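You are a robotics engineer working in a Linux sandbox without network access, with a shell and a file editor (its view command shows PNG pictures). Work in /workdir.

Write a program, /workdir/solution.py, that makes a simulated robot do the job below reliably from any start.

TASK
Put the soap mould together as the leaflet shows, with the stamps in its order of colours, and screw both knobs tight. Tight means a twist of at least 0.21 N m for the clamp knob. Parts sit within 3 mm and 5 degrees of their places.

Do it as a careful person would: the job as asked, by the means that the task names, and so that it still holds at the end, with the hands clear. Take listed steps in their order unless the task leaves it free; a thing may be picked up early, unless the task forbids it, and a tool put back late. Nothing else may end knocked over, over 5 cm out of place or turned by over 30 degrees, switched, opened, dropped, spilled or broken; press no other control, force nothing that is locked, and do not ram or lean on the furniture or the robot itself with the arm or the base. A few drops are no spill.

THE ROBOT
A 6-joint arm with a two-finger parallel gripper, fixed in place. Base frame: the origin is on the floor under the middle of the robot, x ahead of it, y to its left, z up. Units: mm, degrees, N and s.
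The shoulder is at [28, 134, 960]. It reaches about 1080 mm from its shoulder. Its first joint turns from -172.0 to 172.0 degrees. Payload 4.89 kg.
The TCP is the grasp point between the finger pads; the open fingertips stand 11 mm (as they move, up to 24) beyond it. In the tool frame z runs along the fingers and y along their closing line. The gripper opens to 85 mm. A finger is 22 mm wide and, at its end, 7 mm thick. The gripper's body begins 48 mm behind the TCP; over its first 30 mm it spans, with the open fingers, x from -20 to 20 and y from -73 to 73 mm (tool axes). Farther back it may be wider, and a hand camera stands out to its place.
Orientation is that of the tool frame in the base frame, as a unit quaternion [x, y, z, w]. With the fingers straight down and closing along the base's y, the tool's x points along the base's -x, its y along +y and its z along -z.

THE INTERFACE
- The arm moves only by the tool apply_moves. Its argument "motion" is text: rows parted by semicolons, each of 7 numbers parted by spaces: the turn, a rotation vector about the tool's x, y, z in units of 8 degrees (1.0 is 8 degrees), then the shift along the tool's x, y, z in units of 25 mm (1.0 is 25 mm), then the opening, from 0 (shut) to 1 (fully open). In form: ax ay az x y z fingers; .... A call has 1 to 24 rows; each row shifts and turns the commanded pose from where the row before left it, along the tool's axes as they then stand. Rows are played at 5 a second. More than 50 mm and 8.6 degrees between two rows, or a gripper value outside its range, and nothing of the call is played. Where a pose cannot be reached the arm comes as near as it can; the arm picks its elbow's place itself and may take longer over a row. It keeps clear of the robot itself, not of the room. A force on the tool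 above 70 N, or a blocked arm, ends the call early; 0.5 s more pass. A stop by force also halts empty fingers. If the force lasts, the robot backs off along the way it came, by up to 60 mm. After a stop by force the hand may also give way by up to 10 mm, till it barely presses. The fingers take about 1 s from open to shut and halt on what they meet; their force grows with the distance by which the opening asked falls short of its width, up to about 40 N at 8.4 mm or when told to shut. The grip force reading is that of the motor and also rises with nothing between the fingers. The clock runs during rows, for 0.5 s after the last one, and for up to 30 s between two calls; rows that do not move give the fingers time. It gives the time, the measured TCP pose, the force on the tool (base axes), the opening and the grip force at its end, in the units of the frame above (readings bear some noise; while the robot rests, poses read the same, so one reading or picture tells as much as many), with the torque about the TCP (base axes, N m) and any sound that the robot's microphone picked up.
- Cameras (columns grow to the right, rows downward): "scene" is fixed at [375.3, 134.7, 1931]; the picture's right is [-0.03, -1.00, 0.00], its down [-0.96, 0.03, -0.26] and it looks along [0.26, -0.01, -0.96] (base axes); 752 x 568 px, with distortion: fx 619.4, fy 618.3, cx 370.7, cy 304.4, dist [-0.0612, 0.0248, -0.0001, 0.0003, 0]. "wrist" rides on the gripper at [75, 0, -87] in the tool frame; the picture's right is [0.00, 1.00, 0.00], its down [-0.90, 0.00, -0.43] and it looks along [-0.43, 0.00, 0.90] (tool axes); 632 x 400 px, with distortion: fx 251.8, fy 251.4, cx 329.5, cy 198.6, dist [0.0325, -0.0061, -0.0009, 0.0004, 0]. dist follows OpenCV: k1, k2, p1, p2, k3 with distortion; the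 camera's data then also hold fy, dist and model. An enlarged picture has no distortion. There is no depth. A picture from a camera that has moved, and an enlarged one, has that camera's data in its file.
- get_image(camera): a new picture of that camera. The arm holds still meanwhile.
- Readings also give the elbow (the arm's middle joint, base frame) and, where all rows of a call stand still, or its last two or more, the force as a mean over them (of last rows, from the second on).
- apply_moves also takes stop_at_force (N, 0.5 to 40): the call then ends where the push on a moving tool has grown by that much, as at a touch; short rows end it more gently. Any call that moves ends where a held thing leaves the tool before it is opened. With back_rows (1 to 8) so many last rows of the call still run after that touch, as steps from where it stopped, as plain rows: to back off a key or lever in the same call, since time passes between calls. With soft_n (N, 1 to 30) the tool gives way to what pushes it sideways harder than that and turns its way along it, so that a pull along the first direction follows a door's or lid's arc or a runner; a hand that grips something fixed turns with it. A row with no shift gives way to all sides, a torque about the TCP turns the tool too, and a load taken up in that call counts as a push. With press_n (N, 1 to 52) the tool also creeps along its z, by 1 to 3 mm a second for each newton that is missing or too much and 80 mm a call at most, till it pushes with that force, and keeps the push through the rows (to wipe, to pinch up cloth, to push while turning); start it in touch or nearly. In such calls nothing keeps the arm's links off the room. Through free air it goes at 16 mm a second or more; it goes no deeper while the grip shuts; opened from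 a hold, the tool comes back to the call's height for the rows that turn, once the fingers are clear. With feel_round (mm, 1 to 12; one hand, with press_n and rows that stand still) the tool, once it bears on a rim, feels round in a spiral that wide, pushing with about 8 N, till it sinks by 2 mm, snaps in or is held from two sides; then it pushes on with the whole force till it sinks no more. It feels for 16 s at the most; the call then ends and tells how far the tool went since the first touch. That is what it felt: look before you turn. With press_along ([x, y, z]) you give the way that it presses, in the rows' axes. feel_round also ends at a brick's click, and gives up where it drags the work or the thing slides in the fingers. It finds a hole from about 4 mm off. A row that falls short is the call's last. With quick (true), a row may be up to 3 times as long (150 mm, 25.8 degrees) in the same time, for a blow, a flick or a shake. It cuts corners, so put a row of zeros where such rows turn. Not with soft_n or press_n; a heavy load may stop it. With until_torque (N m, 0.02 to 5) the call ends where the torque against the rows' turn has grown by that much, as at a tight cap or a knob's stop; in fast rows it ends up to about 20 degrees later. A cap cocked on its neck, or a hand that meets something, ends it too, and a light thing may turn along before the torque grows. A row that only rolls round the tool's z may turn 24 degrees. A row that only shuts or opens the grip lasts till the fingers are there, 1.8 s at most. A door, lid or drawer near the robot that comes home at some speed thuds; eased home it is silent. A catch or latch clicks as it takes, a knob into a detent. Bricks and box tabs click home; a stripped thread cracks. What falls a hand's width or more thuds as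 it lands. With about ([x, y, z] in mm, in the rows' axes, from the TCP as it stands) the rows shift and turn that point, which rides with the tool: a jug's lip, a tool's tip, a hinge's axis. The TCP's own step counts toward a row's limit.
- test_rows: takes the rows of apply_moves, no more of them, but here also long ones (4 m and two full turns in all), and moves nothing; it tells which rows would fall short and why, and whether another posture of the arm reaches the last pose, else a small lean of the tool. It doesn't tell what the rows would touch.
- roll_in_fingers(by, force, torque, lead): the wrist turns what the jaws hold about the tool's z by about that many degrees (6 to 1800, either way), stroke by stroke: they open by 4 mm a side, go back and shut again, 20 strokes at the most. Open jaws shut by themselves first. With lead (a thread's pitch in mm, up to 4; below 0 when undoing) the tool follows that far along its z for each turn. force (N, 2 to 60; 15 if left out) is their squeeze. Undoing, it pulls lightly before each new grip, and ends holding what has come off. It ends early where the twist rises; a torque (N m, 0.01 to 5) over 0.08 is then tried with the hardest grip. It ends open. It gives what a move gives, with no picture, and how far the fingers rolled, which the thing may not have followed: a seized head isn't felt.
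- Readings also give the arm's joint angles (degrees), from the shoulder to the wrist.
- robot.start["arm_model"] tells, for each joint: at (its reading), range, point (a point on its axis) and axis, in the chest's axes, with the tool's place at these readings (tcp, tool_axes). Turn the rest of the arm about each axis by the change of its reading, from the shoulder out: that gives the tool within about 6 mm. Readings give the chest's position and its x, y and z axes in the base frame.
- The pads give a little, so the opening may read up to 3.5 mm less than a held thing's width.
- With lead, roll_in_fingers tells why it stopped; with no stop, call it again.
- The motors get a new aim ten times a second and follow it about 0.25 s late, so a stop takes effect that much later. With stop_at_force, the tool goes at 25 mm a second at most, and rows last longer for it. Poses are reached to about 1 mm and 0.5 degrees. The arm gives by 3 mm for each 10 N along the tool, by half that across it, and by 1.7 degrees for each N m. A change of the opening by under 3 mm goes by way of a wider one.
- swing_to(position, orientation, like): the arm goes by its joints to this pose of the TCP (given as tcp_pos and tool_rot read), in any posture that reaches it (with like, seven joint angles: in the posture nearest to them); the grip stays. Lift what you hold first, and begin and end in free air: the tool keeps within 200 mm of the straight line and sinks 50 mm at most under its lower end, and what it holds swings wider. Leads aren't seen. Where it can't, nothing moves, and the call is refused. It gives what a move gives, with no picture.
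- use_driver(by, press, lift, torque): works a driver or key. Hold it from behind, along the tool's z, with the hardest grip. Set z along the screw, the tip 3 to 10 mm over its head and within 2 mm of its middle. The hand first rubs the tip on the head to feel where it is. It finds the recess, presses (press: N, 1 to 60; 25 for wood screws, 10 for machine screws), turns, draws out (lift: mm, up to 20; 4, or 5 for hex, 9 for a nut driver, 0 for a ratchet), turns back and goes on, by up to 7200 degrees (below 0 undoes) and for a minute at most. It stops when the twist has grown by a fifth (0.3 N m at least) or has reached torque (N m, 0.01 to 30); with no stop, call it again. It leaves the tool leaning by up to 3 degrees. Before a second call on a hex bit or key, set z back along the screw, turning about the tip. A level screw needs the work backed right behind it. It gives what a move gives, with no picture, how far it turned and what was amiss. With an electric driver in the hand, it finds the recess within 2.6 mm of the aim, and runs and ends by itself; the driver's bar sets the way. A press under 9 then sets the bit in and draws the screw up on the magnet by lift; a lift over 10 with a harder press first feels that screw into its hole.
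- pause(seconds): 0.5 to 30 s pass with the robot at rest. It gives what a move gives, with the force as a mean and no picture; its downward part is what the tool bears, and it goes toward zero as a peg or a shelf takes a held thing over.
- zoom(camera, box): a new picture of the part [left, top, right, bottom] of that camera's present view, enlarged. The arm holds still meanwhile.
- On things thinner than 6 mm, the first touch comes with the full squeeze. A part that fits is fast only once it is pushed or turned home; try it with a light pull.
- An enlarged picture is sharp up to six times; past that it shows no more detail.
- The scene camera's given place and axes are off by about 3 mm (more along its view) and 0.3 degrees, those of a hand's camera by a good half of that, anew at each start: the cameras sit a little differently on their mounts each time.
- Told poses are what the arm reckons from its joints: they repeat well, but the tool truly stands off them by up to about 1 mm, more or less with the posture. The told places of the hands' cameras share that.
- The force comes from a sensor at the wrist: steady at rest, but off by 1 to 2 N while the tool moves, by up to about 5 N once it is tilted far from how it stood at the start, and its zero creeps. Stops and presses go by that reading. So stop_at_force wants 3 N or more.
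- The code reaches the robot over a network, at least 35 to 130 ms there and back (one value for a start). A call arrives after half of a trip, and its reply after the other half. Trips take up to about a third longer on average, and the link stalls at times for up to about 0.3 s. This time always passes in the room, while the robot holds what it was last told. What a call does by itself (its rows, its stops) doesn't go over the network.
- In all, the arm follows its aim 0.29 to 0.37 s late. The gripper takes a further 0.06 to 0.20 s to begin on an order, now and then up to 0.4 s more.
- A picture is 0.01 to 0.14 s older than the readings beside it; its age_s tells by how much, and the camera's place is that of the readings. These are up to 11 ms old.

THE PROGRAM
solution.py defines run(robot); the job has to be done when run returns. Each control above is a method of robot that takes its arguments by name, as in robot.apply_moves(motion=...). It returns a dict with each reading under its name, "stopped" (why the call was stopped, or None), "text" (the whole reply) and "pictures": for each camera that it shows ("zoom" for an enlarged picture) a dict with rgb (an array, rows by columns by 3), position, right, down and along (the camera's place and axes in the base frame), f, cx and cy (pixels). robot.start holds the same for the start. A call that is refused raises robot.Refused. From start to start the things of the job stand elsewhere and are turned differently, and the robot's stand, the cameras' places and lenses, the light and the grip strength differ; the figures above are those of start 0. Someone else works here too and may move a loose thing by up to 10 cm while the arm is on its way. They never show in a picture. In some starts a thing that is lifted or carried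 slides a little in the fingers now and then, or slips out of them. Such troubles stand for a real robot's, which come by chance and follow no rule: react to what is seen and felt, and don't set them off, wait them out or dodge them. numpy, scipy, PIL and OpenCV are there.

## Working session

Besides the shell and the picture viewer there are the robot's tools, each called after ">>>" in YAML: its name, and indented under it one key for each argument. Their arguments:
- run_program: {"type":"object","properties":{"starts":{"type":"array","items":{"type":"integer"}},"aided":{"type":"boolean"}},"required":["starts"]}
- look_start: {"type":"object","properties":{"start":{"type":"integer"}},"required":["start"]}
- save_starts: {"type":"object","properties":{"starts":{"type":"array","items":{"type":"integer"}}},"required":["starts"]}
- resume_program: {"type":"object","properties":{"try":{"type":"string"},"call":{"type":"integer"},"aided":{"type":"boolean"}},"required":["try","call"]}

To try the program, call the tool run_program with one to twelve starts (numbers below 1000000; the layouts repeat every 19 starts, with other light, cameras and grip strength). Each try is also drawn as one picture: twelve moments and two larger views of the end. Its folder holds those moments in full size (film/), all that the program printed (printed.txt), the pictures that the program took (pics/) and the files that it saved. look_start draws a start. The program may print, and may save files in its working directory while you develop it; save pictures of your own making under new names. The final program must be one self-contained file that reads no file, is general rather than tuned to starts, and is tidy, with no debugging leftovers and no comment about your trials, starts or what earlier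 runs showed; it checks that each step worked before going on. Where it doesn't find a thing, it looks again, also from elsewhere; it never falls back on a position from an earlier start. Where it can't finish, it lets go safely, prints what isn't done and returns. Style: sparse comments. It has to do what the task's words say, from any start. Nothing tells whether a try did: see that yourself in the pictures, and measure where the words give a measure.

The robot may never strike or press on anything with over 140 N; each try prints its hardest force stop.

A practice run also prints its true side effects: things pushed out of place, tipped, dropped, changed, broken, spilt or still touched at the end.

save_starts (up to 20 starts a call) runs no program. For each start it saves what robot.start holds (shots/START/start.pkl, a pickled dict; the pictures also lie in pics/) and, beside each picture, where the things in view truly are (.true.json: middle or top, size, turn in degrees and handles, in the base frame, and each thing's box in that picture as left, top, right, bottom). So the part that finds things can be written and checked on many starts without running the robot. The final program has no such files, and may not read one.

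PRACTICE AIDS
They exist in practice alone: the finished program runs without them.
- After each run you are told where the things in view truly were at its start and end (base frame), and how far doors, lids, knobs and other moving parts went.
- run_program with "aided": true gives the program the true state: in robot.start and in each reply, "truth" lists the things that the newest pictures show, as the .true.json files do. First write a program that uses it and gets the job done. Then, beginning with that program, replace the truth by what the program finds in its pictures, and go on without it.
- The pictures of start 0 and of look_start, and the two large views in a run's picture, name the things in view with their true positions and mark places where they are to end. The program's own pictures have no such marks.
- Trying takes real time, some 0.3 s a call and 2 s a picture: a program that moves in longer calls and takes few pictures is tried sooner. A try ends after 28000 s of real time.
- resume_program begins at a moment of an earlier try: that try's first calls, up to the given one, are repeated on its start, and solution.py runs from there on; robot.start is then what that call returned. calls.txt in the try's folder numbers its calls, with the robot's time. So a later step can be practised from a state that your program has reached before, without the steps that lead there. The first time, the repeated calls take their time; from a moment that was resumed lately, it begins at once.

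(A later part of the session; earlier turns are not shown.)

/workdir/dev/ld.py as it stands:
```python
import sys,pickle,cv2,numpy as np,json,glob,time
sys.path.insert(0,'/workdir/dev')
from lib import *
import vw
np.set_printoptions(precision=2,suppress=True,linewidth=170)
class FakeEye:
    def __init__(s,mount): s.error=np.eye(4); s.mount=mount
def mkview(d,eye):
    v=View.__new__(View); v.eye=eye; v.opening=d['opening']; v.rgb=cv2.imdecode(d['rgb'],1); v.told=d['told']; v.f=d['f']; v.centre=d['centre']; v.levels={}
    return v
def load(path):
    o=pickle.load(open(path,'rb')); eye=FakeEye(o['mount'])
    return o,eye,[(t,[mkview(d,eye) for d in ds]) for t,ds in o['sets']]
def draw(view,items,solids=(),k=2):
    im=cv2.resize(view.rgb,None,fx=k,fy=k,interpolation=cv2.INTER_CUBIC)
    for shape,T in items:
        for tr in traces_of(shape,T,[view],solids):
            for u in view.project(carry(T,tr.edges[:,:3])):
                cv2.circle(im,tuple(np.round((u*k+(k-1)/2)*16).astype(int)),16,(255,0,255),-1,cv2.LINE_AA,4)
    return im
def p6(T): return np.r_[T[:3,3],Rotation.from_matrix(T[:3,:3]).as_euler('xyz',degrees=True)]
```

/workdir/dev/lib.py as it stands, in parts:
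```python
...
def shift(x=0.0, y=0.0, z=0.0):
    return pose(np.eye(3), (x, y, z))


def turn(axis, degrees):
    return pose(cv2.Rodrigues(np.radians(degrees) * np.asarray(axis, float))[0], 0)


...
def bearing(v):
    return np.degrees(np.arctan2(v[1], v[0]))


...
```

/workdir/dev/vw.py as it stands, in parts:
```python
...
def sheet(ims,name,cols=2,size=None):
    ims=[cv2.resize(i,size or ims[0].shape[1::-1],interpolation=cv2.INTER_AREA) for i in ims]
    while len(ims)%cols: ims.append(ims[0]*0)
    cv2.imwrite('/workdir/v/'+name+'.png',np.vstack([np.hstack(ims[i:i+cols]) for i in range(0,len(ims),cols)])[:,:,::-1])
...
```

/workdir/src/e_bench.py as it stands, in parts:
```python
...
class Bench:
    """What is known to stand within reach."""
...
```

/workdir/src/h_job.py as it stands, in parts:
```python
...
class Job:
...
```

>>> run_program:
  starts: [19,20,21,22,23,24,25,26,27,28,29,30]
  aided: true

```text
start 19: the program ran to its end; ended at 40 s after 57 calls; force stops 0; side effects: none; picture: runs/017_start19/film.png
truly, at the start (base frame, mm): mould side middle [689.0, 108.0, 771.0], turned 89.0 degrees; mould end middle [726.0, 628.0, 765.0], turned 55.0 degrees; clamp bar middle [815.0, -225.0, 759.0], turned -90.0 degrees; mould side middle [615.0, 125.0, 771.0], turned -90.0 degrees; mould end middle [853.0, 543.0, 769.0], turned 94.0 degrees; clamp bar middle [900.0, -338.0, 751.0], turned 134.0 degrees; long divider middle [755.0, 427.0, 769.0], turned 0.0 degrees; short divider middle [755.0, 466.0, 769.0], turned 0.0 degrees; short divider middle [755.0, 505.0, 769.0], turned 0.0 degrees; short divider middle [755.0, 544.0, 769.0], turned 0.0 degrees; flower stamp middle [801.0, -147.0, 755.0], turned 61.0 degrees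; star stamp middle [651.0, -426.0, 746.0], turned -119.0 degrees; ring stamp middle [579.0, -259.0, 755.0], turned -43.0 degrees; pearl stamp middle [1020.0, -183.0, 746.0], turned -11.0 degrees; ring stamp middle [601.0, -173.0, 755.0], turned 128.0 degrees; pearl stamp middle [720.0, -399.0, 746.0], turned -21.0 degrees
truly, at the end (base frame, mm): mould side middle [689.0, 108.0, 771.0], turned 89.0 degrees; mould end middle [726.0, 628.0, 765.0], turned 55.0 degrees; clamp bar middle [815.0, -225.0, 759.0], turned -90.0 degrees; mould side middle [615.0, 125.0, 771.0], turned -90.0 degrees; mould end middle [853.0, 543.0, 769.0], turned 94.0 degrees; clamp bar middle [900.0, -338.0, 751.0], turned 134.0 degrees; long divider middle [755.0, 427.0, 769.0], turned 0.0 degrees; short divider middle [755.0, 466.0, 769.0], turned 0.0 degrees; short divider middle [755.0, 505.0, 769.0], turned 0.0 degrees; short divider middle [755.0, 544.0, 769.0], turned 0.0 degrees; flower stamp middle [801.0, -147.0, 755.0], turned 61.0 degrees; star stamp middle [651.0, -426.0, 746.0], turned -119.0 degrees; ring stamp middle [579.0, -259.0, 755.0], turned -43.0 degrees; pearl stamp middle [1020.0, -183.0, 746.0], turned -11.0 degrees; ring stamp middle [601.0, -173.0, 755.0], turned 128.0 degrees; pearl stamp middle [720.0, -399.0, 746.0], turned -21.0 degrees
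[-0.4 -2.2 -1.1 -0.   0.   0.1] [-1.94 -1.23  1.37 -0.01 -0.   -0.15]

start 20: the program ran to its end; ended at 36 s after 57 calls; force stops 0; side effects: none; picture: runs/017_start20/film.png
truly, at the start (base frame, mm): mould side middle [517.0, 325.0, 771.0], turned -90.0 degrees; mould end middle [605.0, 540.0, 769.0], turned 0.0 degrees; clamp bar middle [665.0, -25.0, 759.0], turned -90.0 degrees; mould side middle [465.0, 325.0, 771.0], turned -90.0 degrees; mould end middle [605.0, 584.0, 769.0], turned 0.0 degrees; clamp bar middle [643.0, -177.0, 755.0], turned -154.0 degrees; long divider middle [605.0, 627.0, 769.0], turned 0.0 degrees; short divider middle [605.0, 666.0, 769.0], turned 0.0 degrees; short divider middle [605.0, 705.0, 769.0], turned 0.0 degrees; short divider middle [605.0, 744.0, 769.0], turned 0.0 degrees; flower stamp middle [840.0, -156.0, 746.0], turned -116.0 degrees; star stamp middle [442.0, 108.0, 755.0], turned 147.0 degrees; ring stamp middle [426.0, -60.0, 755.0], turned -179.0 degrees; pearl stamp middle [620.0, 99.0, 755.0], turned -97.0 degrees; ring stamp middle [430.0, 2.0, 755.0], turned 123.0 degrees; pearl stamp middle [413.0, 283.0, 751.0], turned 115.0 degrees
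truly, at the end (base frame, mm): mould side middle [517.0, 325.0, 771.0], turned -90.0 degrees; mould end middle [605.0, 540.0, 769.0], turned 0.0 degrees; clamp bar middle [665.0, -25.0, 759.0], turned -90.0 degrees; mould side middle [465.0, 325.0, 771.0], turned -90.0 degrees; mould end middle [605.0, 584.0, 769.0], turned 0.0 degrees; clamp bar middle [643.0, -177.0, 755.0], turned -154.0 degrees; long divider middle [605.0, 627.0, 769.0], turned 0.0 degrees; short divider middle [605.0, 666.0, 769.0], turned 0.0 degrees; short divider middle [605.0, 705.0, 769.0], turned 0.0 degrees; short divider middle [605.0, 744.0, 769.0], turned 0.0 degrees; flower stamp middle [840.0, -156.0, 746.0], turned -116.0 degrees; star stamp middle [442.0, 108.0, 755.0], turned 147.0 degrees; ring stamp middle [426.0, -60.0, 755.0], turned -179.0 degrees; pearl stamp middle [620.0, 99.0, 755.0], turned -97.0 degrees; ring stamp middle [430.0, 2.0, 755.0], turned 123.0 degrees; pearl stamp middle [413.0, 283.0, 751.0], turned 115.0 degrees
[-3.3  0.9  2.1 -0.  -0.1  0.2] [-0.85 -2.48 -2.51 -0.06  0.17 -0.19]

start 21: the program ran to its end; ended at 37 s after 57 calls; force stops 0; side effects: none; picture: runs/017_start21/film.png
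truly, at the start (base frame, mm): mould side middle [567.0, 275.0, 771.0], turned -90.0 degrees; mould end middle [731.0, 488.0, 769.0], turned -5.0 degrees; clamp bar middle [715.0, -75.0, 759.0], turned -90.0 degrees; mould side middle [465.0, 355.0, 762.0], turned 89.0 degrees; mould end middle [655.0, 534.0, 769.0], turned 0.0 degrees; clamp bar middle [715.0, -141.0, 759.0], turned -90.0 degrees; long divider middle [655.0, 577.0, 769.0], turned 0.0 degrees; short divider middle [655.0, 616.0, 769.0], turned 0.0 degrees; short divider middle [655.0, 655.0, 769.0], turned 0.0 degrees; short divider middle [655.0, 694.0, 769.0], turned 0.0 degrees; flower stamp middle [536.0, -238.0, 746.0], turned 69.0 degrees; star stamp middle [754.0, 67.0, 755.0], turned -132.0 degrees; ring stamp middle [526.0, 211.0, 755.0], turned -99.0 degrees; pearl stamp middle [504.0, -130.0, 755.0], turned -95.0 degrees; ring stamp middle [597.0, 24.0, 755.0], turned 115.0 degrees; pearl stamp middle [791.0, -5.0, 755.0], turned 64.0 degrees
truly, at the end (base frame, mm): mould side middle [567.0, 275.0, 771.0], turned -90.0 degrees; mould end middle [731.0, 488.0, 769.0], turned -5.0 degrees; clamp bar middle [715.0, -75.0, 759.0], turned -90.0 degrees; mould side middle [465.0, 355.0, 762.0], turned 89.0 degrees; mould end middle [655.0, 534.0, 769.0], turned 0.0 degrees; clamp bar middle [715.0, -141.0, 759.0], turned -90.0 degrees; long divider middle [655.0, 577.0, 769.0], turned 0.0 degrees; short divider middle [655.0, 616.0, 769.0], turned 0.0 degrees; short divider middle [655.0, 655.0, 769.0], turned 0.0 degrees; short divider middle [655.0, 694.0, 769.0], turned 0.0 degrees; flower stamp middle [536.0, -238.0, 746.0], turned 69.0 degrees; star stamp middle [754.0, 67.0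, 755.0], turned -132.0 degrees; ring stamp middle [526.0, 211.0, 755.0], turned -99.0 degrees; pearl stamp middle [504.0, -130.0, 755.0], turned -95.0 degrees; ring stamp middle [597.0, 24.0, 755.0], turned 115.0 degrees; pearl stamp middle [791.0, -5.0, 755.0], turned 64.0 degrees
[ 0.1  0.6 -0.4  0.  -0.   0.2] [-0.72 -0.25  0.79 -0.01  0.16 -0.2 ]

start 22: the program ran to its end; ended at 36 s after 57 calls; force stops 0; side effects: none; picture: runs/017_start22/film.png
truly, at the start (base frame, mm): mould side middle [617.0, 175.0, 771.0], turned -90.0 degrees; mould end middle [705.0, 390.0, 769.0], turned 0.0 degrees; clamp bar middle [902.0, -168.0, 755.0], turned -77.0 degrees; mould side middle [565.0, 175.0, 771.0], turned -90.0 degrees; mould end middle [717.0, 655.0, 745.0], turned 176.0 degrees; clamp bar middle [765.0, -241.0, 759.0], turned -90.0 degrees; long divider middle [705.0, 477.0, 769.0], turned 0.0 degrees; short divider middle [705.0, 516.0, 769.0], turned 0.0 degrees; short divider middle [705.0, 555.0, 769.0], turned 0.0 degrees; short divider middle [705.0, 594.0, 769.0], turned 0.0 degrees; flower stamp middle [771.0, -364.0, 746.0], turned -113.0 degrees; star stamp middle [593.0, -240.0, 755.0], turned -166.0 degrees; ring stamp middle [637.0, -354.0, 746.0], turned -149.0 degrees; pearl stamp middle [543.0, -109.0, 755.0], turned -8.0 degrees; ring stamp middle [507.0, 24.0, 746.0], turned -21.0 degrees; pearl stamp middle [516.0, 167.0, 752.0], turned -90.0 degrees
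truly, at the end (base frame, mm): mould side middle [617.0, 175.0, 771.0], turned -90.0 degrees; mould end middle [705.0, 390.0, 769.0], turned 0.0 degrees; clamp bar middle [902.0, -168.0, 755.0], turned -77.0 degrees; mould side middle [565.0, 175.0, 771.0], turned -90.0 degrees; mould end middle [717.0, 655.0, 745.0], turned 176.0 degrees; clamp bar middle [765.0, -241.0, 759.0], turned -90.0 degrees; long divider middle [705.0, 477.0, 769.0], turned 0.0 degrees; short divider middle [705.0, 516.0, 769.0], turned 0.0 degrees; short divider middle [705.0, 555.0, 769.0], turned 0.0 degrees; short divider middle [705.0, 594.0, 769.0], turned 0.0 degrees; flower stamp middle [771.0, -364.0, 746.0], turned -113.0 degrees; star stamp middle [593.0, -240.0, 755.0], turned -166.0 degrees; ring stamp middle [637.0, -354.0, 746.0], turned -149.0 degrees; pearl stamp middle [543.0, -109.0, 755.0], turned -8.0 degrees; ring stamp middle [507.0, 24.0, 746.0], turned -21.0 degrees; pearl stamp middle [516.0, 167.0, 752.0], turned -90.0 degrees
[ 2.6  2.4 -1.4 -0.  -0.1 -0.1] [ 2.    1.12  2.38 -0.08 -0.07  0.09]

start 23: the program ran to its end; ended at 36 s after 57 calls; force stops 0; side effects: none; picture: runs/017_start23/film.png
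truly, at the start (base frame, mm): mould side middle [567.0, 275.0, 771.0], turned -90.0 degrees; mould end middle [655.0, 490.0, 769.0], turned 0.0 degrees; clamp bar middle [715.0, -75.0, 759.0], turned -90.0 degrees; mould side middle [515.0, 275.0, 771.0], turned -90.0 degrees; mould end middle [655.0, 534.0, 769.0], turned 0.0 degrees; clamp bar middle [709.0, -208.0, 755.0], turned 127.0 degrees; long divider middle [655.0, 577.0, 769.0], turned 0.0 degrees; short divider middle [655.0, 616.0, 769.0], turned 0.0 degrees; short divider middle [655.0, 655.0, 769.0], turned 0.0 degrees; short divider middle [655.0, 694.0, 769.0], turned 0.0 degrees; flower stamp middle [779.0, 66.0, 755.0], turned 35.0 degrees; star stamp middle [544.0, 22.0, 755.0], turned -176.0 degrees; ring stamp middle [471.0, 224.0, 754.0], turned 102.0 degrees; pearl stamp middle [848.0, -13.0, 751.0], turned -89.0 degrees; ring stamp middle [472.0, -81.0, 754.0], turned -164.0 degrees; pearl stamp middle [453.0, 89.0, 746.0], turned -175.0 degrees
truly, at the end (base frame, mm): mould side middle [567.0, 275.0, 771.0], turned -90.0 degrees; mould end middle [655.0, 490.0, 769.0], turned 0.0 degrees; clamp bar middle [715.0, -75.0, 759.0], turned -90.0 degrees; mould side middle [515.0, 275.0, 771.0], turned -90.0 degrees; mould end middle [655.0, 534.0, 769.0], turned 0.0 degrees; clamp bar middle [709.0, -208.0, 755.0], turned 127.0 degrees; long divider middle [655.0, 577.0, 769.0], turned 0.0 degrees; short divider middle [655.0, 616.0, 769.0], turned 0.0 degrees; short divider middle [655.0, 655.0, 769.0], turned 0.0 degrees; short divider middle [655.0, 694.0, 769.0], turned 0.0 degrees; flower stamp middle [779.0, 66.0, 755.0], turned 35.0 degrees; star stamp middle [544.0, 22.0,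 755.0], turned -176.0 degrees; ring stamp middle [471.0, 224.0, 754.0], turned 102.0 degrees; pearl stamp middle [848.0, -13.0, 751.0], turned -89.0 degrees; ring stamp middle [472.0, -81.0, 754.0], turned -164.0 degrees; pearl stamp middle [453.0, 89.0, 746.0], turned -175.0 degrees
[ 0.4  2.  -1.3  0.1  0.   0.1] [ 1.5   0.43  1.24  0.03  0.08 -0.04]

start 24: the program ran to its end; ended at 37 s after 57 calls; force stops 0; side effects: none; picture: runs/017_start24/film.png
truly, at the start (base frame, mm): mould side middle [452.0, 220.0, 746.0], turned -90.0 degrees; mould end middle [655.0, 390.0, 769.0], turned 0.0 degrees; clamp bar middle [715.0, -175.0, 759.0], turned -90.0 degrees; mould side middle [515.0, 175.0, 771.0], turned -90.0 degrees; mould end middle [682.0, 681.0, 745.0], turned 29.0 degrees; clamp bar middle [715.0, -241.0, 759.0], turned -90.0 degrees; long divider middle [655.0, 477.0, 769.0], turned 0.0 degrees; short divider middle [655.0, 516.0, 769.0], turned 0.0 degrees; short divider middle [655.0, 555.0, 769.0], turned 0.0 degrees; short divider middle [655.0, 594.0, 769.0], turned 0.0 degrees; flower stamp middle [656.0, -332.0, 746.0], turned -71.0 degrees; star stamp middle [586.0, 45.0, 755.0], turned 174.0 degrees; ring stamp middle [730.0, -375.0, 746.0], turned -26.0 degrees; pearl stamp middle [584.0, 125.0, 755.0], turned -105.0 degrees; ring stamp middle [958.0, -65.0, 746.0], turned 42.0 degrees; pearl stamp middle [457.0, -2.0, 746.0], turned 52.0 degrees
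truly, at the end (base frame, mm): mould side middle [452.0, 220.0, 746.0], turned -90.0 degrees; mould end middle [655.0, 390.0, 769.0], turned 0.0 degrees; clamp bar middle [715.0, -175.0, 759.0], turned -90.0 degrees; mould side middle [515.0, 175.0, 771.0], turned -90.0 degrees; mould end middle [682.0, 681.0, 745.0], turned 29.0 degrees; clamp bar middle [715.0, -241.0, 759.0], turned -90.0 degrees; long divider middle [655.0, 477.0, 769.0], turned 0.0 degrees; short divider middle [655.0, 516.0, 769.0], turned 0.0 degrees; short divider middle [655.0, 555.0, 769.0], turned 0.0 degrees; short divider middle [655.0, 594.0, 769.0], turned 0.0 degrees; flower stamp middle [656.0, -332.0, 746.0], turned -71.0 degrees; star stamp middle [586.0, 45.0, 755.0], turned 174.0 degrees; ring stamp middle [730.0, -375.0, 746.0], turned -26.0 degrees; pearl stamp middle [584.0, 125.0, 755.0], turned -105.0 degrees; ring stamp middle [958.0, -65.0, 746.0], turned 42.0 degrees; pearl stamp middle [457.0, -2.0, 746.0], turned 52.0 degrees
[ 0.1 -1.7  1.8 -0.  -0.1 -0.1] [-1.38  0.45 -1.45 -0.04 -0.01  0.11]

start 25: the program ran to its end; ended at 35 s after 57 calls; force stops 0; side effects: none; picture: runs/017_start25/film.png
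truly, at the start (base frame, mm): mould side middle [467.0, 325.0, 771.0], turned -90.0 degrees; mould end middle [555.0, 540.0, 769.0], turned 0.0 degrees; clamp bar middle [734.0, -16.0, 755.0], turned -94.0 degrees; mould side middle [415.0, 325.0, 771.0], turned -90.0 degrees; mould end middle [555.0, 584.0, 769.0], turned 0.0 degrees; clamp bar middle [602.0, -102.0, 759.0], turned 88.0 degrees; long divider middle [555.0, 627.0, 769.0], turned 0.0 degrees; short divider middle [555.0, 666.0, 769.0], turned 0.0 degrees; short divider middle [555.0, 705.0, 769.0], turned 0.0 degrees; short divider middle [555.0, 744.0, 769.0], turned 0.0 degrees; flower stamp middle [457.0, -216.0, 746.0], turned 165.0 degrees; star stamp middle [365.0, 368.0, 752.0], turned -7.0 degrees; ring stamp middle [386.0, -58.0, 755.0], turned -179.0 degrees; pearl stamp middle [563.0, -4.0, 755.0], turned 133.0 degrees; ring stamp middle [549.0, 73.0, 755.0], turned -49.0 degrees; pearl stamp middle [363.0, 76.0, 751.0], turned -171.0 degrees
truly, at the end (base frame, mm): mould side middle [467.0, 325.0, 771.0], turned -90.0 degrees; mould end middle [555.0, 540.0, 769.0], turned 0.0 degrees; clamp bar middle [734.0, -16.0, 755.0], turned -94.0 degrees; mould side middle [415.0, 325.0, 771.0], turned -90.0 degrees; mould end middle [555.0, 584.0, 769.0], turned 0.0 degrees; clamp bar middle [602.0, -102.0, 759.0], turned 88.0 degrees; long divider middle [555.0, 627.0, 769.0], turned 0.0 degrees; short divider middle [555.0, 666.0, 769.0], turned 0.0 degrees; short divider middle [555.0, 705.0, 769.0], turned 0.0 degrees; short divider middle [555.0, 744.0, 769.0], turned 0.0 degrees; flower stamp middle [457.0, -216.0, 746.0], turned 165.0 degrees; star stamp middle [365.0, 368.0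, 752.0], turned -7.0 degrees; ring stamp middle [386.0, -58.0, 755.0], turned -179.0 degrees; pearl stamp middle [563.0, -4.0, 755.0], turned 133.0 degrees; ring stamp middle [549.0, 73.0, 755.0], turned -49.0 degrees; pearl stamp middle [363.0, 76.0, 751.0], turned -171.0 degrees
[-1.2 -1.8  1.5 -0.1  0.   0.2] [-1.51 -0.04 -1.78  0.11 -0.01 -0.17]

start 26: the program ran to its end; ended at 35 s after 57 calls; force stops 0; side effects: none; picture: runs/017_start26/film.png
truly, at the start (base frame, mm): mould side middle [617.0, 275.0, 771.0], turned -90.0 degrees; mould end middle [705.0, 490.0, 769.0], turned 0.0 degrees; clamp bar middle [765.0, -75.0, 759.0], turned -90.0 degrees; mould side middle [565.0, 275.0, 771.0], turned -90.0 degrees; mould end middle [705.0, 534.0, 769.0], turned 0.0 degrees; clamp bar middle [682.0, -234.0, 755.0], turned -176.0 degrees; long divider middle [705.0, 577.0, 769.0], turned 0.0 degrees; short divider middle [705.0, 616.0, 769.0], turned 0.0 degrees; short divider middle [705.0, 655.0, 769.0], turned 0.0 degrees; short divider middle [705.0, 694.0, 769.0], turned 0.0 degrees; flower stamp middle [522.0, 40.0, 754.0], turned 14.0 degrees; star stamp middle [526.0, -153.0, 755.0], turned 165.0 degrees; ring stamp middle [645.0, 58.0, 755.0], turned -64.0 degrees; pearl stamp middle [732.0, -14.0, 755.0], turned 48.0 degrees; ring stamp middle [602.0, -173.0, 755.0], turned 149.0 degrees; pearl stamp middle [774.0, 53.0, 755.0], turned -40.0 degrees
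truly, at the end (base frame, mm): mould side middle [617.0, 275.0, 771.0], turned -90.0 degrees; mould end middle [705.0, 490.0, 769.0], turned 0.0 degrees; clamp bar middle [765.0, -75.0, 759.0], turned -90.0 degrees; mould side middle [565.0, 275.0, 771.0], turned -90.0 degrees; mould end middle [705.0, 534.0, 769.0], turned 0.0 degrees; clamp bar middle [682.0, -234.0, 755.0], turned -176.0 degrees; long divider middle [705.0, 577.0, 769.0], turned 0.0 degrees; short divider middle [705.0, 616.0, 769.0], turned 0.0 degrees; short divider middle [705.0, 655.0, 769.0], turned 0.0 degrees; short divider middle [705.0, 694.0, 769.0], turned 0.0 degrees; flower stamp middle [522.0, 40.0, 754.0], turned 14.0 degrees; star stamp middle [526.0, -153.0, 755.0], turned 165.0 degrees; ring stamp middle [645.0, 58.0, 755.0], turned -64.0 degrees; pearl stamp middle [732.0, -14.0, 755.0], turned 48.0 degrees; ring stamp middle [602.0, -173.0, 755.0], turned 149.0 degrees; pearl stamp middle [774.0, 53.0, 755.0], turned -40.0 degrees
[-2.3  0.1  3.1  0.   0.   0.1] [-0.41 -0.44 -3.77  0.09  0.11  0.01]

start 27: the program ran to its end; ended at 40 s after 57 calls; force stops 0; side effects: none; picture: runs/017_start27/film.png
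truly, at the start (base frame, mm): mould side middle [667.0, 125.0, 771.0], turned -90.0 degrees; mould end middle [755.0, 340.0, 769.0], turned 0.0 degrees; clamp bar middle [815.0, -225.0, 759.0], turned -90.0 degrees; mould side middle [619.0, 221.0, 771.0], turned -85.0 degrees; mould end middle [748.0, 625.0, 765.0], turned 49.0 degrees; clamp bar middle [815.0, -291.0, 759.0], turned -90.0 degrees; long divider middle [755.0, 427.0, 769.0], turned 0.0 degrees; short divider middle [755.0, 466.0, 769.0], turned 0.0 degrees; short divider middle [755.0, 505.0, 769.0], turned 0.0 degrees; short divider middle [755.0, 544.0, 769.0], turned 0.0 degrees; flower stamp middle [741.0, -161.0, 755.0], turned -143.0 degrees; star stamp middle [541.0, 19.0, 746.0], turned 107.0 degrees; ring stamp middle [571.0, -382.0, 746.0], turned -6.0 degrees; pearl stamp middle [653.0, -301.0, 755.0], turned 13.0 degrees; ring stamp middle [869.0, -85.0, 755.0], turned -2.0 degrees; pearl stamp middle [649.0, -65.0, 755.0], turned -10.0 degrees
truly, at the end (base frame, mm): mould side middle [667.0, 125.0, 771.0], turned -90.0 degrees; mould end middle [755.0, 340.0, 769.0], turned 0.0 degrees; clamp bar middle [815.0, -225.0, 759.0], turned -90.0 degrees; mould side middle [619.0, 221.0, 771.0], turned -85.0 degrees; mould end middle [748.0, 625.0, 765.0], turned 49.0 degrees; clamp bar middle [815.0, -291.0, 759.0], turned -90.0 degrees; long divider middle [755.0, 427.0, 769.0], turned 0.0 degrees; short divider middle [755.0, 466.0, 769.0], turned 0.0 degrees; short divider middle [755.0, 505.0, 769.0], turned 0.0 degrees; short divider middle [755.0, 544.0, 769.0], turned 0.0 degrees; flower stamp middle [741.0, -161.0, 755.0], turned -143.0 degrees; star stamp middle [541.0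, 19.0, 746.0], turned 107.0 degrees; ring stamp middle [571.0, -382.0, 746.0], turned -6.0 degrees; pearl stamp middle [653.0, -301.0, 755.0], turned 13.0 degrees; ring stamp middle [869.0, -85.0, 755.0], turned -2.0 degrees; pearl stamp middle [649.0, -65.0, 755.0], turned -10.0 degrees
[-1.3 -0.5 -0.2  0.   0.1 -0.5] [-0.12  0.2  -0.4   0.1  -0.05  0.37]

start 28: the program ran to its end; ended at 35 s after 57 calls; force stops 0; side effects: none; picture: runs/017_start28/film.png
truly, at the start (base frame, mm): mould side middle [430.0, 364.0, 771.0], turned 88.0 degrees; mould end middle [605.0, 540.0, 769.0], turned 0.0 degrees; clamp bar middle [665.0, -25.0, 759.0], turned -90.0 degrees; mould side middle [493.0, 258.0, 771.0], turned 91.0 degrees; mould end middle [605.0, 584.0, 769.0], turned 0.0 degrees; clamp bar middle [713.0, -97.0, 755.0], turned 82.0 degrees; long divider middle [605.0, 627.0, 769.0], turned 0.0 degrees; short divider middle [605.0, 666.0, 769.0], turned 0.0 degrees; short divider middle [605.0, 705.0, 769.0], turned 0.0 degrees; short divider middle [605.0, 744.0, 769.0], turned 0.0 degrees; flower stamp middle [621.0, -222.0, 746.0], turned -90.0 degrees; star stamp middle [420.0, -47.0, 754.0], turned 100.0 degrees; ring stamp middle [416.0, -124.0, 752.0], turned 50.0 degrees; pearl stamp middle [793.0, 52.0, 752.0], turned -26.0 degrees; ring stamp middle [394.0, 151.0, 746.0], turned -116.0 degrees; pearl stamp middle [482.0, -197.0, 746.0], turned 18.0 degrees
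truly, at the end (base frame, mm): mould side middle [430.0, 364.0, 771.0], turned 88.0 degrees; mould end middle [605.0, 540.0, 769.0], turned 0.0 degrees; clamp bar middle [665.0, -25.0, 759.0], turned -90.0 degrees; mould side middle [493.0, 258.0, 771.0], turned 91.0 degrees; mould end middle [605.0, 584.0, 769.0], turned 0.0 degrees; clamp bar middle [713.0, -97.0, 755.0], turned 82.0 degrees; long divider middle [605.0, 627.0, 769.0], turned 0.0 degrees; short divider middle [605.0, 666.0, 769.0], turned 0.0 degrees; short divider middle [605.0, 705.0, 769.0], turned 0.0 degrees; short divider middle [605.0, 744.0, 769.0], turned 0.0 degrees; flower stamp middle [621.0, -222.0, 746.0], turned -90.0 degrees; star stamp middle [420.0, -47.0, 754.0], turned 100.0 degrees; ring stamp middle [416.0, -124.0, 752.0], turned 50.0 degrees; pearl stamp middle [793.0, 52.0, 752.0], turned -26.0 degrees; ring stamp middle [394.0, 151.0, 746.0], turned -116.0 degrees; pearl stamp middle [482.0, -197.0, 746.0], turned 18.0 degrees
[ 3.6  2.  -2.3  0.1 -0.2  0.3] [-0.51  0.46  4.08 -0.21  0.29 -0.29]

start 29: the program ran to its end; ended at 37 s after 57 calls; force stops 0; side effects: none; picture: runs/017_start29/film.png
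truly, at the start (base frame, mm): mould side middle [467.0, 125.0, 771.0], turned -90.0 degrees; mould end middle [555.0, 340.0, 769.0], turned 0.0 degrees; clamp bar middle [615.0, -225.0, 759.0], turned -90.0 degrees; mould side middle [415.0, 125.0, 771.0], turned -90.0 degrees; mould end middle [555.0, 384.0, 769.0], turned 0.0 degrees; clamp bar middle [615.0, -291.0, 759.0], turned -90.0 degrees; long divider middle [555.0, 427.0, 769.0], turned 0.0 degrees; short divider middle [555.0, 466.0, 769.0], turned 0.0 degrees; short divider middle [555.0, 505.0, 769.0], turned 0.0 degrees; short divider middle [555.0, 544.0, 769.0], turned 0.0 degrees; flower stamp middle [362.0, -140.0, 751.0], turned -2.0 degrees; star stamp middle [364.0, 99.0, 752.0], turned 98.0 degrees; ring stamp middle [363.0, -211.0, 751.0], turned -37.0 degrees; pearl stamp middle [685.0, -130.0, 755.0], turned 75.0 degrees; ring stamp middle [749.0, -227.0, 751.0], turned 45.0 degrees; pearl stamp middle [483.0, -203.0, 755.0], turned -27.0 degrees
truly, at the end (base frame, mm): mould side middle [467.0, 125.0, 771.0], turned -90.0 degrees; mould end middle [555.0, 340.0, 769.0], turned 0.0 degrees; clamp bar middle [615.0, -225.0, 759.0], turned -90.0 degrees; mould side middle [415.0, 125.0, 771.0], turned -90.0 degrees; mould end middle [555.0, 384.0, 769.0], turned 0.0 degrees; clamp bar middle [615.0, -291.0, 759.0], turned -90.0 degrees; long divider middle [555.0, 427.0, 769.0], turned 0.0 degrees; short divider middle [555.0, 466.0, 769.0], turned 0.0 degrees; short divider middle [555.0, 505.0, 769.0], turned 0.0 degrees; short divider middle [555.0, 544.0, 769.0], turned 0.0 degrees; flower stamp middle [362.0, -140.0, 751.0], turned -2.0 degrees; star stamp middle [364.0, 99.0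, 752.0], turned 98.0 degrees; ring stamp middle [363.0, -211.0, 751.0], turned -37.0 degrees; pearl stamp middle [685.0, -130.0, 755.0], turned 75.0 degrees; ring stamp middle [749.0, -227.0, 751.0], turned 45.0 degrees; pearl stamp middle [483.0, -203.0, 755.0], turned -27.0 degrees
[-3.2 -0.9  5.6  0.   0.1  0.4] [-1.25 -0.17 -5.96  0.13  0.11 -0.37]

start 30: the program ran to its end; ended at 36 s after 57 calls; force stops 0; side effects: none; picture: runs/017_start30/film.png
truly, at the start (base frame, mm): mould side middle [386.0, 333.0, 771.0], turned 91.0 degrees; mould end middle [591.0, 491.0, 769.0], turned -180.0 degrees; clamp bar middle [662.0, -10.0, 759.0], turned 3.0 degrees; mould side middle [415.0, 275.0, 771.0], turned -90.0 degrees; mould end middle [555.0, 534.0, 769.0], turned 0.0 degrees; clamp bar middle [624.0, -282.0, 750.0], turned 47.0 degrees; long divider middle [555.0, 577.0, 769.0], turned 0.0 degrees; short divider middle [555.0, 616.0, 769.0], turned 0.0 degrees; short divider middle [555.0, 655.0, 769.0], turned 0.0 degrees; short divider middle [555.0, 694.0, 769.0], turned 0.0 degrees; flower stamp middle [743.0, -42.0, 752.0], turned 8.0 degrees; star stamp middle [386.0, -224.0, 746.0], turned 119.0 degrees; ring stamp middle [427.0, -142.0, 755.0], turned -173.0 degrees; pearl stamp middle [722.0, 28.0, 755.0], turned -149.0 degrees; ring stamp middle [357.0, 38.0, 746.0], turned 61.0 degrees; pearl stamp middle [470.0, -218.0, 746.0], turned 77.0 degrees
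truly, at the end (base frame, mm): mould side middle [386.0, 333.0, 771.0], turned 91.0 degrees; mould end middle [591.0, 491.0, 769.0], turned -180.0 degrees; clamp bar middle [662.0, -10.0, 759.0], turned 3.0 degrees; mould side middle [415.0, 275.0, 771.0], turned -90.0 degrees; mould end middle [555.0, 534.0, 769.0], turned 0.0 degrees; clamp bar middle [624.0, -282.0, 750.0], turned 47.0 degrees; long divider middle [555.0, 577.0, 769.0], turned 0.0 degrees; short divider middle [555.0, 616.0, 769.0], turned 0.0 degrees; short divider middle [555.0, 655.0, 769.0], turned 0.0 degrees; short divider middle [555.0, 694.0, 769.0], turned 0.0 degrees; flower stamp middle [743.0, -42.0, 752.0], turned 8.0 degrees; star stamp middle [386.0, -224.0, 746.0], turned 119.0 degrees; ring stamp middle [427.0, -142.0, 755.0], turned -173.0 degrees; pearl stamp middle [722.0, 28.0, 755.0], turned -149.0 degrees; ring stamp middle [357.0, 38.0, 746.0], turned 61.0 degrees; pearl stamp middle [470.0, -218.0, 746.0], turned 77.0 degrees
[ 1.3 -1.4  0.1 -0.  -0.  -0.1] [-0.56  1.51  0.22  0.05 -0.14  0.07]
```

>>> run_program:
  starts: [31,32,33,34,35,36,37]
  aided: true

```text
start 31: the program ran to its end; ended at 36 s after 57 calls; force stops 0; side effects: none; picture: runs/018_start31/film.png
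truly, at the start (base frame, mm): mould side middle [517.0, 175.0, 771.0], turned -90.0 degrees; mould end middle [605.0, 390.0, 769.0], turned 0.0 degrees; clamp bar middle [665.0, -175.0, 759.0], turned -90.0 degrees; mould side middle [465.0, 175.0, 771.0], turned -90.0 degrees; mould end middle [605.0, 434.0, 769.0], turned 0.0 degrees; clamp bar middle [669.0, -253.0, 759.0], turned -94.0 degrees; long divider middle [605.0, 477.0, 769.0], turned 0.0 degrees; short divider middle [605.0, 516.0, 769.0], turned 0.0 degrees; short divider middle [605.0, 555.0, 769.0], turned 0.0 degrees; short divider middle [605.0, 594.0, 769.0], turned 0.0 degrees; flower stamp middle [665.0, -113.0, 755.0], turned 77.0 degrees; star stamp middle [439.0, -329.0, 746.0], turned -148.0 degrees; ring stamp middle [584.0, -328.0, 746.0], turned -40.0 degrees; ring stamp middle [422.0, 162.0, 754.0], turned -169.0 degrees; pearl stamp middle [653.0, -36.0, 755.0], turned 167.0 degrees; flower stamp middle [521.0, -53.0, 755.0], turned -55.0 degrees
truly, at the end (base frame, mm): mould side middle [517.0, 175.0, 771.0], turned -90.0 degrees; mould end middle [605.0, 390.0, 769.0], turned 0.0 degrees; clamp bar middle [665.0, -175.0, 759.0], turned -90.0 degrees; mould side middle [465.0, 175.0, 771.0], turned -90.0 degrees; mould end middle [605.0, 434.0, 769.0], turned 0.0 degrees; clamp bar middle [669.0, -253.0, 759.0], turned -94.0 degrees; long divider middle [605.0, 477.0, 769.0], turned 0.0 degrees; short divider middle [605.0, 516.0, 769.0], turned 0.0 degrees; short divider middle [605.0, 555.0, 769.0], turned 0.0 degrees; short divider middle [605.0, 594.0, 769.0], turned 0.0 degrees; flower stamp middle [665.0, -113.0, 755.0], turned 77.0 degrees; star stamp middle [439.0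, -329.0, 746.0], turned -148.0 degrees; ring stamp middle [584.0, -328.0, 746.0], turned -40.0 degrees; pearl stamp middle [790.0, -77.0, 753.0], turned -119.0 degrees; ring stamp middle [422.0, 162.0, 754.0], turned -169.0 degrees; pearl stamp middle [653.0, -36.0, 755.0], turned 167.0 degrees
[ 0.7 -0.5  0.4  0.1 -0.   0. ] [-0.35 -0.05 -0.15  0.    0.   -0.05]

start 32: the program ran to its end; ended at 41 s after 57 calls; force stops 0; side effects: none; picture: runs/018_start32/film.png
truly, at the start (base frame, mm): mould side middle [517.0, 175.0, 771.0], turned -90.0 degrees; mould end middle [497.0, 567.0, 769.0], turned -97.0 degrees; clamp bar middle [665.0, -175.0, 759.0], turned -90.0 degrees; mould side middle [465.0, 175.0, 771.0], turned -90.0 degrees; mould end middle [605.0, 434.0, 769.0], turned 0.0 degrees; clamp bar middle [666.0, -319.0, 755.0], turned -129.0 degrees; long divider middle [605.0, 477.0, 769.0], turned 0.0 degrees; short divider middle [605.0, 516.0, 769.0], turned 0.0 degrees; short divider middle [605.0, 555.0, 769.0], turned 0.0 degrees; short divider middle [605.0, 594.0, 769.0], turned 0.0 degrees; flower stamp middle [446.0, -256.0, 755.0], turned 50.0 degrees; star stamp middle [474.0, -78.0, 755.0], turned 141.0 degrees; ring stamp middle [617.0, -118.0, 755.0], turned -15.0 degrees; pearl stamp middle [568.0, -25.0, 755.0], turned 83.0 degrees; ring stamp middle [720.0, -122.0, 755.0], turned -24.0 degrees; pearl stamp middle [418.0, -47.0, 753.0], turned 179.0 degrees
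truly, at the end (base frame, mm): mould side middle [517.0, 175.0, 771.0], turned -90.0 degrees; mould end middle [497.0, 567.0, 769.0], turned -97.0 degrees; clamp bar middle [665.0, -175.0, 759.0], turned -90.0 degrees; mould side middle [465.0, 175.0, 771.0], turned -90.0 degrees; mould end middle [605.0, 434.0, 769.0], turned 0.0 degrees; clamp bar middle [666.0, -319.0, 755.0], turned -129.0 degrees; long divider middle [605.0, 477.0, 769.0], turned 0.0 degrees; short divider middle [605.0, 516.0, 769.0], turned 0.0 degrees; short divider middle [605.0, 555.0, 769.0], turned 0.0 degrees; short divider middle [605.0, 594.0, 769.0], turned 0.0 degrees; flower stamp middle [446.0, -256.0, 755.0], turned 50.0 degrees; star stamp middle [474.0, -78.0, 755.0], turned 141.0 degrees; ring stamp middle [617.0, -118.0, 755.0], turned -15.0 degrees; pearl stamp middle [568.0, -25.0, 755.0], turned 83.0 degrees; ring stamp middle [720.0, -122.0, 755.0], turned -24.0 degrees; pearl stamp middle [418.0, -47.0, 753.0], turned 179.0 degrees
[-0.4 -0.1 -0.2 -0.1  0.   0.3] [ 0.92 -0.46  0.51  0.05 -0.06 -0.33]

start 33: the program ran to its end; ended at 39 s after 57 calls; force stops 0; side effects: none; picture: runs/018_start33/film.png
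truly, at the start (base frame, mm): mould side middle [559.0, 85.0, 762.0], turned -88.0 degrees; mould end middle [664.0, 290.0, 769.0], turned 95.0 degrees; clamp bar middle [940.0, -86.0, 755.0], turned -93.0 degrees; mould side middle [615.0, 225.0, 771.0], turned -90.0 degrees; mould end middle [714.0, 772.0, 760.0], turned -87.0 degrees; clamp bar middle [815.0, -191.0, 759.0], turned -90.0 degrees; long divider middle [755.0, 527.0, 769.0], turned 0.0 degrees; short divider middle [755.0, 566.0, 769.0], turned 0.0 degrees; short divider middle [755.0, 605.0, 769.0], turned 0.0 degrees; short divider middle [755.0, 644.0, 769.0], turned 0.0 degrees; flower stamp middle [925.0, 22.0, 755.0], turned -4.0 degrees; star stamp middle [761.0, -325.0, 746.0], turned 12.0 degrees; ring stamp middle [659.0, -276.0, 746.0], turned 147.0 degrees; pearl stamp middle [828.0, 5.0, 755.0], turned 82.0 degrees; ring stamp middle [665.0, 154.0, 755.0], turned 168.0 degrees; pearl stamp middle [629.0, 28.0, 755.0], turned 41.0 degrees
truly, at the end (base frame, mm): mould side middle [559.0, 85.0, 762.0], turned -88.0 degrees; mould end middle [664.0, 290.0, 769.0], turned 95.0 degrees; clamp bar middle [940.0, -86.0, 755.0], turned -93.0 degrees; mould side middle [615.0, 225.0, 771.0], turned -90.0 degrees; mould end middle [714.0, 772.0, 760.0], turned -87.0 degrees; clamp bar middle [815.0, -191.0, 759.0], turned -90.0 degrees; long divider middle [755.0, 527.0, 769.0], turned 0.0 degrees; short divider middle [755.0, 566.0, 769.0], turned 0.0 degrees; short divider middle [755.0, 605.0, 769.0], turned 0.0 degrees; short divider middle [755.0, 644.0, 769.0], turned 0.0 degrees; flower stamp middle [925.0, 22.0, 755.0], turned -4.0 degrees; star stamp middle [761.0, -325.0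, 746.0], turned 12.0 degrees; ring stamp middle [659.0, -276.0, 746.0], turned 147.0 degrees; pearl stamp middle [828.0, 5.0, 755.0], turned 82.0 degrees; ring stamp middle [665.0, 154.0, 755.0], turned 168.0 degrees; pearl stamp middle [629.0, 28.0, 755.0], turned 41.0 degrees
[ 2.1 -2.1 -0.1 -0.2 -0.1  0.2] [-0.45  1.61  0.84 -0.08 -0.08 -0.25]

start 34: the program ran to its end; ended at 42 s after 57 calls; force stops 0; side effects: none; picture: runs/018_start34/film.png
truly, at the start (base frame, mm): mould side middle [517.0, 225.0, 771.0], turned -90.0 degrees; mould end middle [681.0, 417.0, 769.0], turned -1.0 degrees; clamp bar middle [665.0, -125.0, 759.0], turned -90.0 degrees; mould side middle [485.0, 221.0, 771.0], turned 92.0 degrees; mould end middle [605.0, 484.0, 769.0], turned 0.0 degrees; clamp bar middle [665.0, -191.0, 759.0], turned -90.0 degrees; long divider middle [605.0, 527.0, 769.0], turned 0.0 degrees; short divider middle [605.0, 566.0, 769.0], turned 0.0 degrees; short divider middle [605.0, 605.0, 769.0], turned 0.0 degrees; short divider middle [605.0, 644.0, 769.0], turned 0.0 degrees; flower stamp middle [509.0, -311.0, 746.0], turned -64.0 degrees; star stamp middle [566.0, 19.0, 755.0], turned -42.0 degrees; ring stamp middle [412.0, -41.0, 751.0], turned -111.0 degrees; pearl stamp middle [590.0, -57.0, 755.0], turned 107.0 degrees; ring stamp middle [653.0, -72.0, 755.0], turned 167.0 degrees; pearl stamp middle [410.0, 64.0, 751.0], turned 25.0 degrees
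truly, at the end (base frame, mm): mould side middle [517.0, 225.0, 771.0], turned -90.0 degrees; mould end middle [681.0, 417.0, 769.0], turned -1.0 degrees; clamp bar middle [665.0, -125.0, 759.0], turned -90.0 degrees; mould side middle [485.0, 221.0, 771.0], turned 92.0 degrees; mould end middle [605.0, 484.0, 769.0], turned 0.0 degrees; clamp bar middle [665.0, -191.0, 759.0], turned -90.0 degrees; long divider middle [605.0, 527.0, 769.0], turned 0.0 degrees; short divider middle [605.0, 566.0, 769.0], turned 0.0 degrees; short divider middle [605.0, 605.0, 769.0], turned 0.0 degrees; short divider middle [605.0, 644.0, 769.0], turned 0.0 degrees; flower stamp middle [509.0, -311.0, 746.0], turned -64.0 degrees; star stamp middle [566.0, 19.0, 755.0], turned -42.0 degrees; ring stamp middle [412.0, -41.0, 751.0], turned -111.0 degrees; pearl stamp middle [590.0, -57.0, 755.0], turned 107.0 degrees; ring stamp middle [653.0, -72.0, 755.0], turned 167.0 degrees; pearl stamp middle [410.0, 64.0, 751.0], turned 25.0 degrees
[-0.  -2.4  1.2 -0.  -0.  -0.1] [-1.39 -0.45 -1.23  0.   -0.11  0.04]

start 35: the program ran to its end; ended at 37 s after 57 calls; force stops 0; side effects: none; picture: runs/018_start35/film.png
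truly, at the start (base frame, mm): mould side middle [517.0, 275.0, 771.0], turned -90.0 degrees; mould end middle [733.0, 803.0, 760.0], turned -1.0 degrees; clamp bar middle [665.0, -75.0, 759.0], turned -90.0 degrees; mould side middle [452.0, 79.0, 771.0], turned -90.0 degrees; mould end middle [605.0, 534.0, 769.0], turned 0.0 degrees; clamp bar middle [636.0, -168.0, 755.0], turned -71.0 degrees; long divider middle [605.0, 577.0, 769.0], turned 0.0 degrees; short divider middle [605.0, 616.0, 769.0], turned 0.0 degrees; short divider middle [605.0, 655.0, 769.0], turned 0.0 degrees; short divider middle [605.0, 694.0, 769.0], turned 0.0 degrees; flower stamp middle [640.0, -9.0, 755.0], turned -90.0 degrees; star stamp middle [408.0, 23.0, 746.0], turned 80.0 degrees; ring stamp middle [565.0, -9.0, 755.0], turned -90.0 degrees; pearl stamp middle [495.0, -5.0, 755.0], turned -7.0 degrees; ring stamp middle [640.0, 57.0, 755.0], turned -90.0 degrees; pearl stamp middle [468.0, 281.0, 755.0], turned -85.0 degrees
truly, at the end (base frame, mm): mould side middle [517.0, 275.0, 771.0], turned -90.0 degrees; mould end middle [733.0, 803.0, 760.0], turned -1.0 degrees; clamp bar middle [665.0, -75.0, 759.0], turned -90.0 degrees; mould side middle [452.0, 79.0, 771.0], turned -90.0 degrees; mould end middle [605.0, 534.0, 769.0], turned 0.0 degrees; clamp bar middle [636.0, -168.0, 755.0], turned -71.0 degrees; long divider middle [605.0, 577.0, 769.0], turned 0.0 degrees; short divider middle [605.0, 616.0, 769.0], turned 0.0 degrees; short divider middle [605.0, 655.0, 769.0], turned 0.0 degrees; short divider middle [605.0, 694.0, 769.0], turned 0.0 degrees; flower stamp middle [640.0, -9.0, 755.0], turned -90.0 degrees; star stamp middle [408.0, 23.0, 746.0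], turned 80.0 degrees; ring stamp middle [565.0, -9.0, 755.0], turned -90.0 degrees; pearl stamp middle [495.0, -5.0, 755.0], turned -7.0 degrees; ring stamp middle [640.0, 57.0, 755.0], turned -90.0 degrees; pearl stamp middle [468.0, 281.0, 755.0], turned -85.0 degrees
[ 1.6  1.5  1.6  0.  -0.1  0.2] [-0.08  1.07 -0.66 -0.07  0.19 -0.18]

start 36: the program ran to its end; ended at 34 s after 57 calls; force stops 0; side effects: none; picture: runs/018_start36/film.png
truly, at the start (base frame, mm): mould side middle [667.0, 225.0, 771.0], turned -90.0 degrees; mould end middle [755.0, 440.0, 769.0], turned 0.0 degrees; clamp bar middle [815.0, -125.0, 759.0], turned -90.0 degrees; mould side middle [615.0, 225.0, 771.0], turned -90.0 degrees; mould end middle [740.0, 412.0, 769.0], turned 179.0 degrees; clamp bar middle [907.0, -224.0, 751.0], turned -60.0 degrees; long divider middle [755.0, 527.0, 769.0], turned 0.0 degrees; short divider middle [755.0, 566.0, 769.0], turned 0.0 degrees; short divider middle [755.0, 605.0, 769.0], turned 0.0 degrees; short divider middle [755.0, 644.0, 769.0], turned 0.0 degrees; flower stamp middle [760.0, -217.0, 755.0], turned -73.0 degrees; star stamp middle [789.0, -9.0, 755.0], turned -21.0 degrees; ring stamp middle [713.0, -330.0, 746.0], turned -144.0 degrees; pearl stamp middle [737.0, -64.0, 755.0], turned 12.0 degrees; ring stamp middle [919.0, -13.0, 755.0], turned -70.0 degrees; pearl stamp middle [569.0, -107.0, 753.0], turned 139.0 degrees
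truly, at the end (base frame, mm): mould side middle [667.0, 225.0, 771.0], turned -90.0 degrees; mould end middle [755.0, 440.0, 769.0], turned 0.0 degrees; clamp bar middle [815.0, -125.0, 759.0], turned -90.0 degrees; mould side middle [615.0, 225.0, 771.0], turned -90.0 degrees; mould end middle [740.0, 412.0, 769.0], turned 179.0 degrees; clamp bar middle [907.0, -224.0, 751.0], turned -60.0 degrees; long divider middle [755.0, 527.0, 769.0], turned 0.0 degrees; short divider middle [755.0, 566.0, 769.0], turned 0.0 degrees; short divider middle [755.0, 605.0, 769.0], turned 0.0 degrees; short divider middle [755.0, 644.0, 769.0], turned 0.0 degrees; flower stamp middle [760.0, -217.0, 755.0], turned -73.0 degrees; star stamp middle [789.0, -9.0, 755.0], turned -21.0 degrees; ring stamp middle [713.0, -330.0, 746.0], turned -144.0 degrees; pearl stamp middle [737.0, -64.0, 755.0], turned 12.0 degrees; ring stamp middle [919.0, -13.0, 755.0], turned -70.0 degrees; pearl stamp middle [569.0, -107.0, 753.0], turned 139.0 degrees
[-2.   1.4  2.9  0.1 -0.1 -0.2] [ 1.53 -1.8  -3.04 -0.11  0.02  0.18]

start 37: the program ran to its end; ended at 42 s after 57 calls; force stops 0; side effects: none; picture: runs/018_start37/film.png
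truly, at the start (base frame, mm): mould side middle [617.0, 175.0, 771.0], turned -90.0 degrees; mould end middle [705.0, 390.0, 769.0], turned 0.0 degrees; clamp bar middle [902.0, -134.0, 755.0], turned 106.0 degrees; mould side middle [565.0, 175.0, 771.0], turned -90.0 degrees; mould end middle [705.0, 434.0, 769.0], turned 0.0 degrees; clamp bar middle [695.0, -313.0, 755.0], turned 25.0 degrees; long divider middle [705.0, 477.0, 769.0], turned 0.0 degrees; short divider middle [705.0, 516.0, 769.0], turned 0.0 degrees; short divider middle [705.0, 555.0, 769.0], turned 0.0 degrees; short divider middle [705.0, 594.0, 769.0], turned 0.0 degrees; flower stamp middle [764.0, -52.0, 755.0], turned -8.0 degrees; star stamp middle [548.0, -279.0, 754.0], turned -159.0 degrees; ring stamp middle [693.0, -174.0, 755.0], turned 71.0 degrees; pearl stamp middle [821.0, -261.0, 755.0], turned -77.0 degrees; ring stamp middle [829.0, -31.0, 755.0], turned -133.0 degrees; pearl stamp middle [689.0, -105.0, 755.0], turned 105.0 degrees
truly, at the end (base frame, mm): mould side middle [617.0, 175.0, 771.0], turned -90.0 degrees; mould end middle [705.0, 390.0, 769.0], turned 0.0 degrees; clamp bar middle [902.0, -134.0, 755.0], turned 106.0 degrees; mould side middle [565.0, 175.0, 771.0], turned -90.0 degrees; mould end middle [705.0, 434.0, 769.0], turned 0.0 degrees; clamp bar middle [695.0, -313.0, 755.0], turned 25.0 degrees; long divider middle [705.0, 477.0, 769.0], turned 0.0 degrees; short divider middle [705.0, 516.0, 769.0], turned 0.0 degrees; short divider middle [705.0, 555.0, 769.0], turned 0.0 degrees; short divider middle [705.0, 594.0, 769.0], turned 0.0 degrees; flower stamp middle [764.0, -52.0, 755.0], turned -8.0 degrees; star stamp middle [548.0,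 -279.0, 754.0], turned -159.0 degrees; ring stamp middle [693.0, -174.0, 755.0], turned 71.0 degrees; pearl stamp middle [821.0, -261.0, 755.0], turned -77.0 degrees; ring stamp middle [829.0, -31.0, 755.0], turned -133.0 degrees; pearl stamp middle [689.0, -105.0, 755.0], turned 105.0 degrees
[-3.2 -0.4  2.6 -0.   0.1 -0. ] [-0.68 -0.4  -3.47  0.21 -0.02  0.03]
```

```bash
cd /workdir; cat >> dev/ld.py <<'E'
def surv(s):
    o,eye,sets=load(glob.glob('/workdir/runs/01[78]_start%d/survey.pkl'%s)[0]); eye.error=o['error']
    o['F']=shift(*o['M'][:3,3])@turn(Z,bearing(o['M'][:3,0]))
    return o,{k:[v for t,v in sets if t==k] for k in ('cal','leaflet','survey')}
E
cat > /tmp/a.py <<'E'
from ld import *
ims=[]
for s in range(19,38):
    o,S=surv(s); ims.append(S['leaflet'][0][0].rgb)
ims.append(S['leaflet'][0][1].rgb)
vw.sheet(ims,'s1',5,(340,215))
E
./py /tmp/a.py
```

```text
(no output)
```

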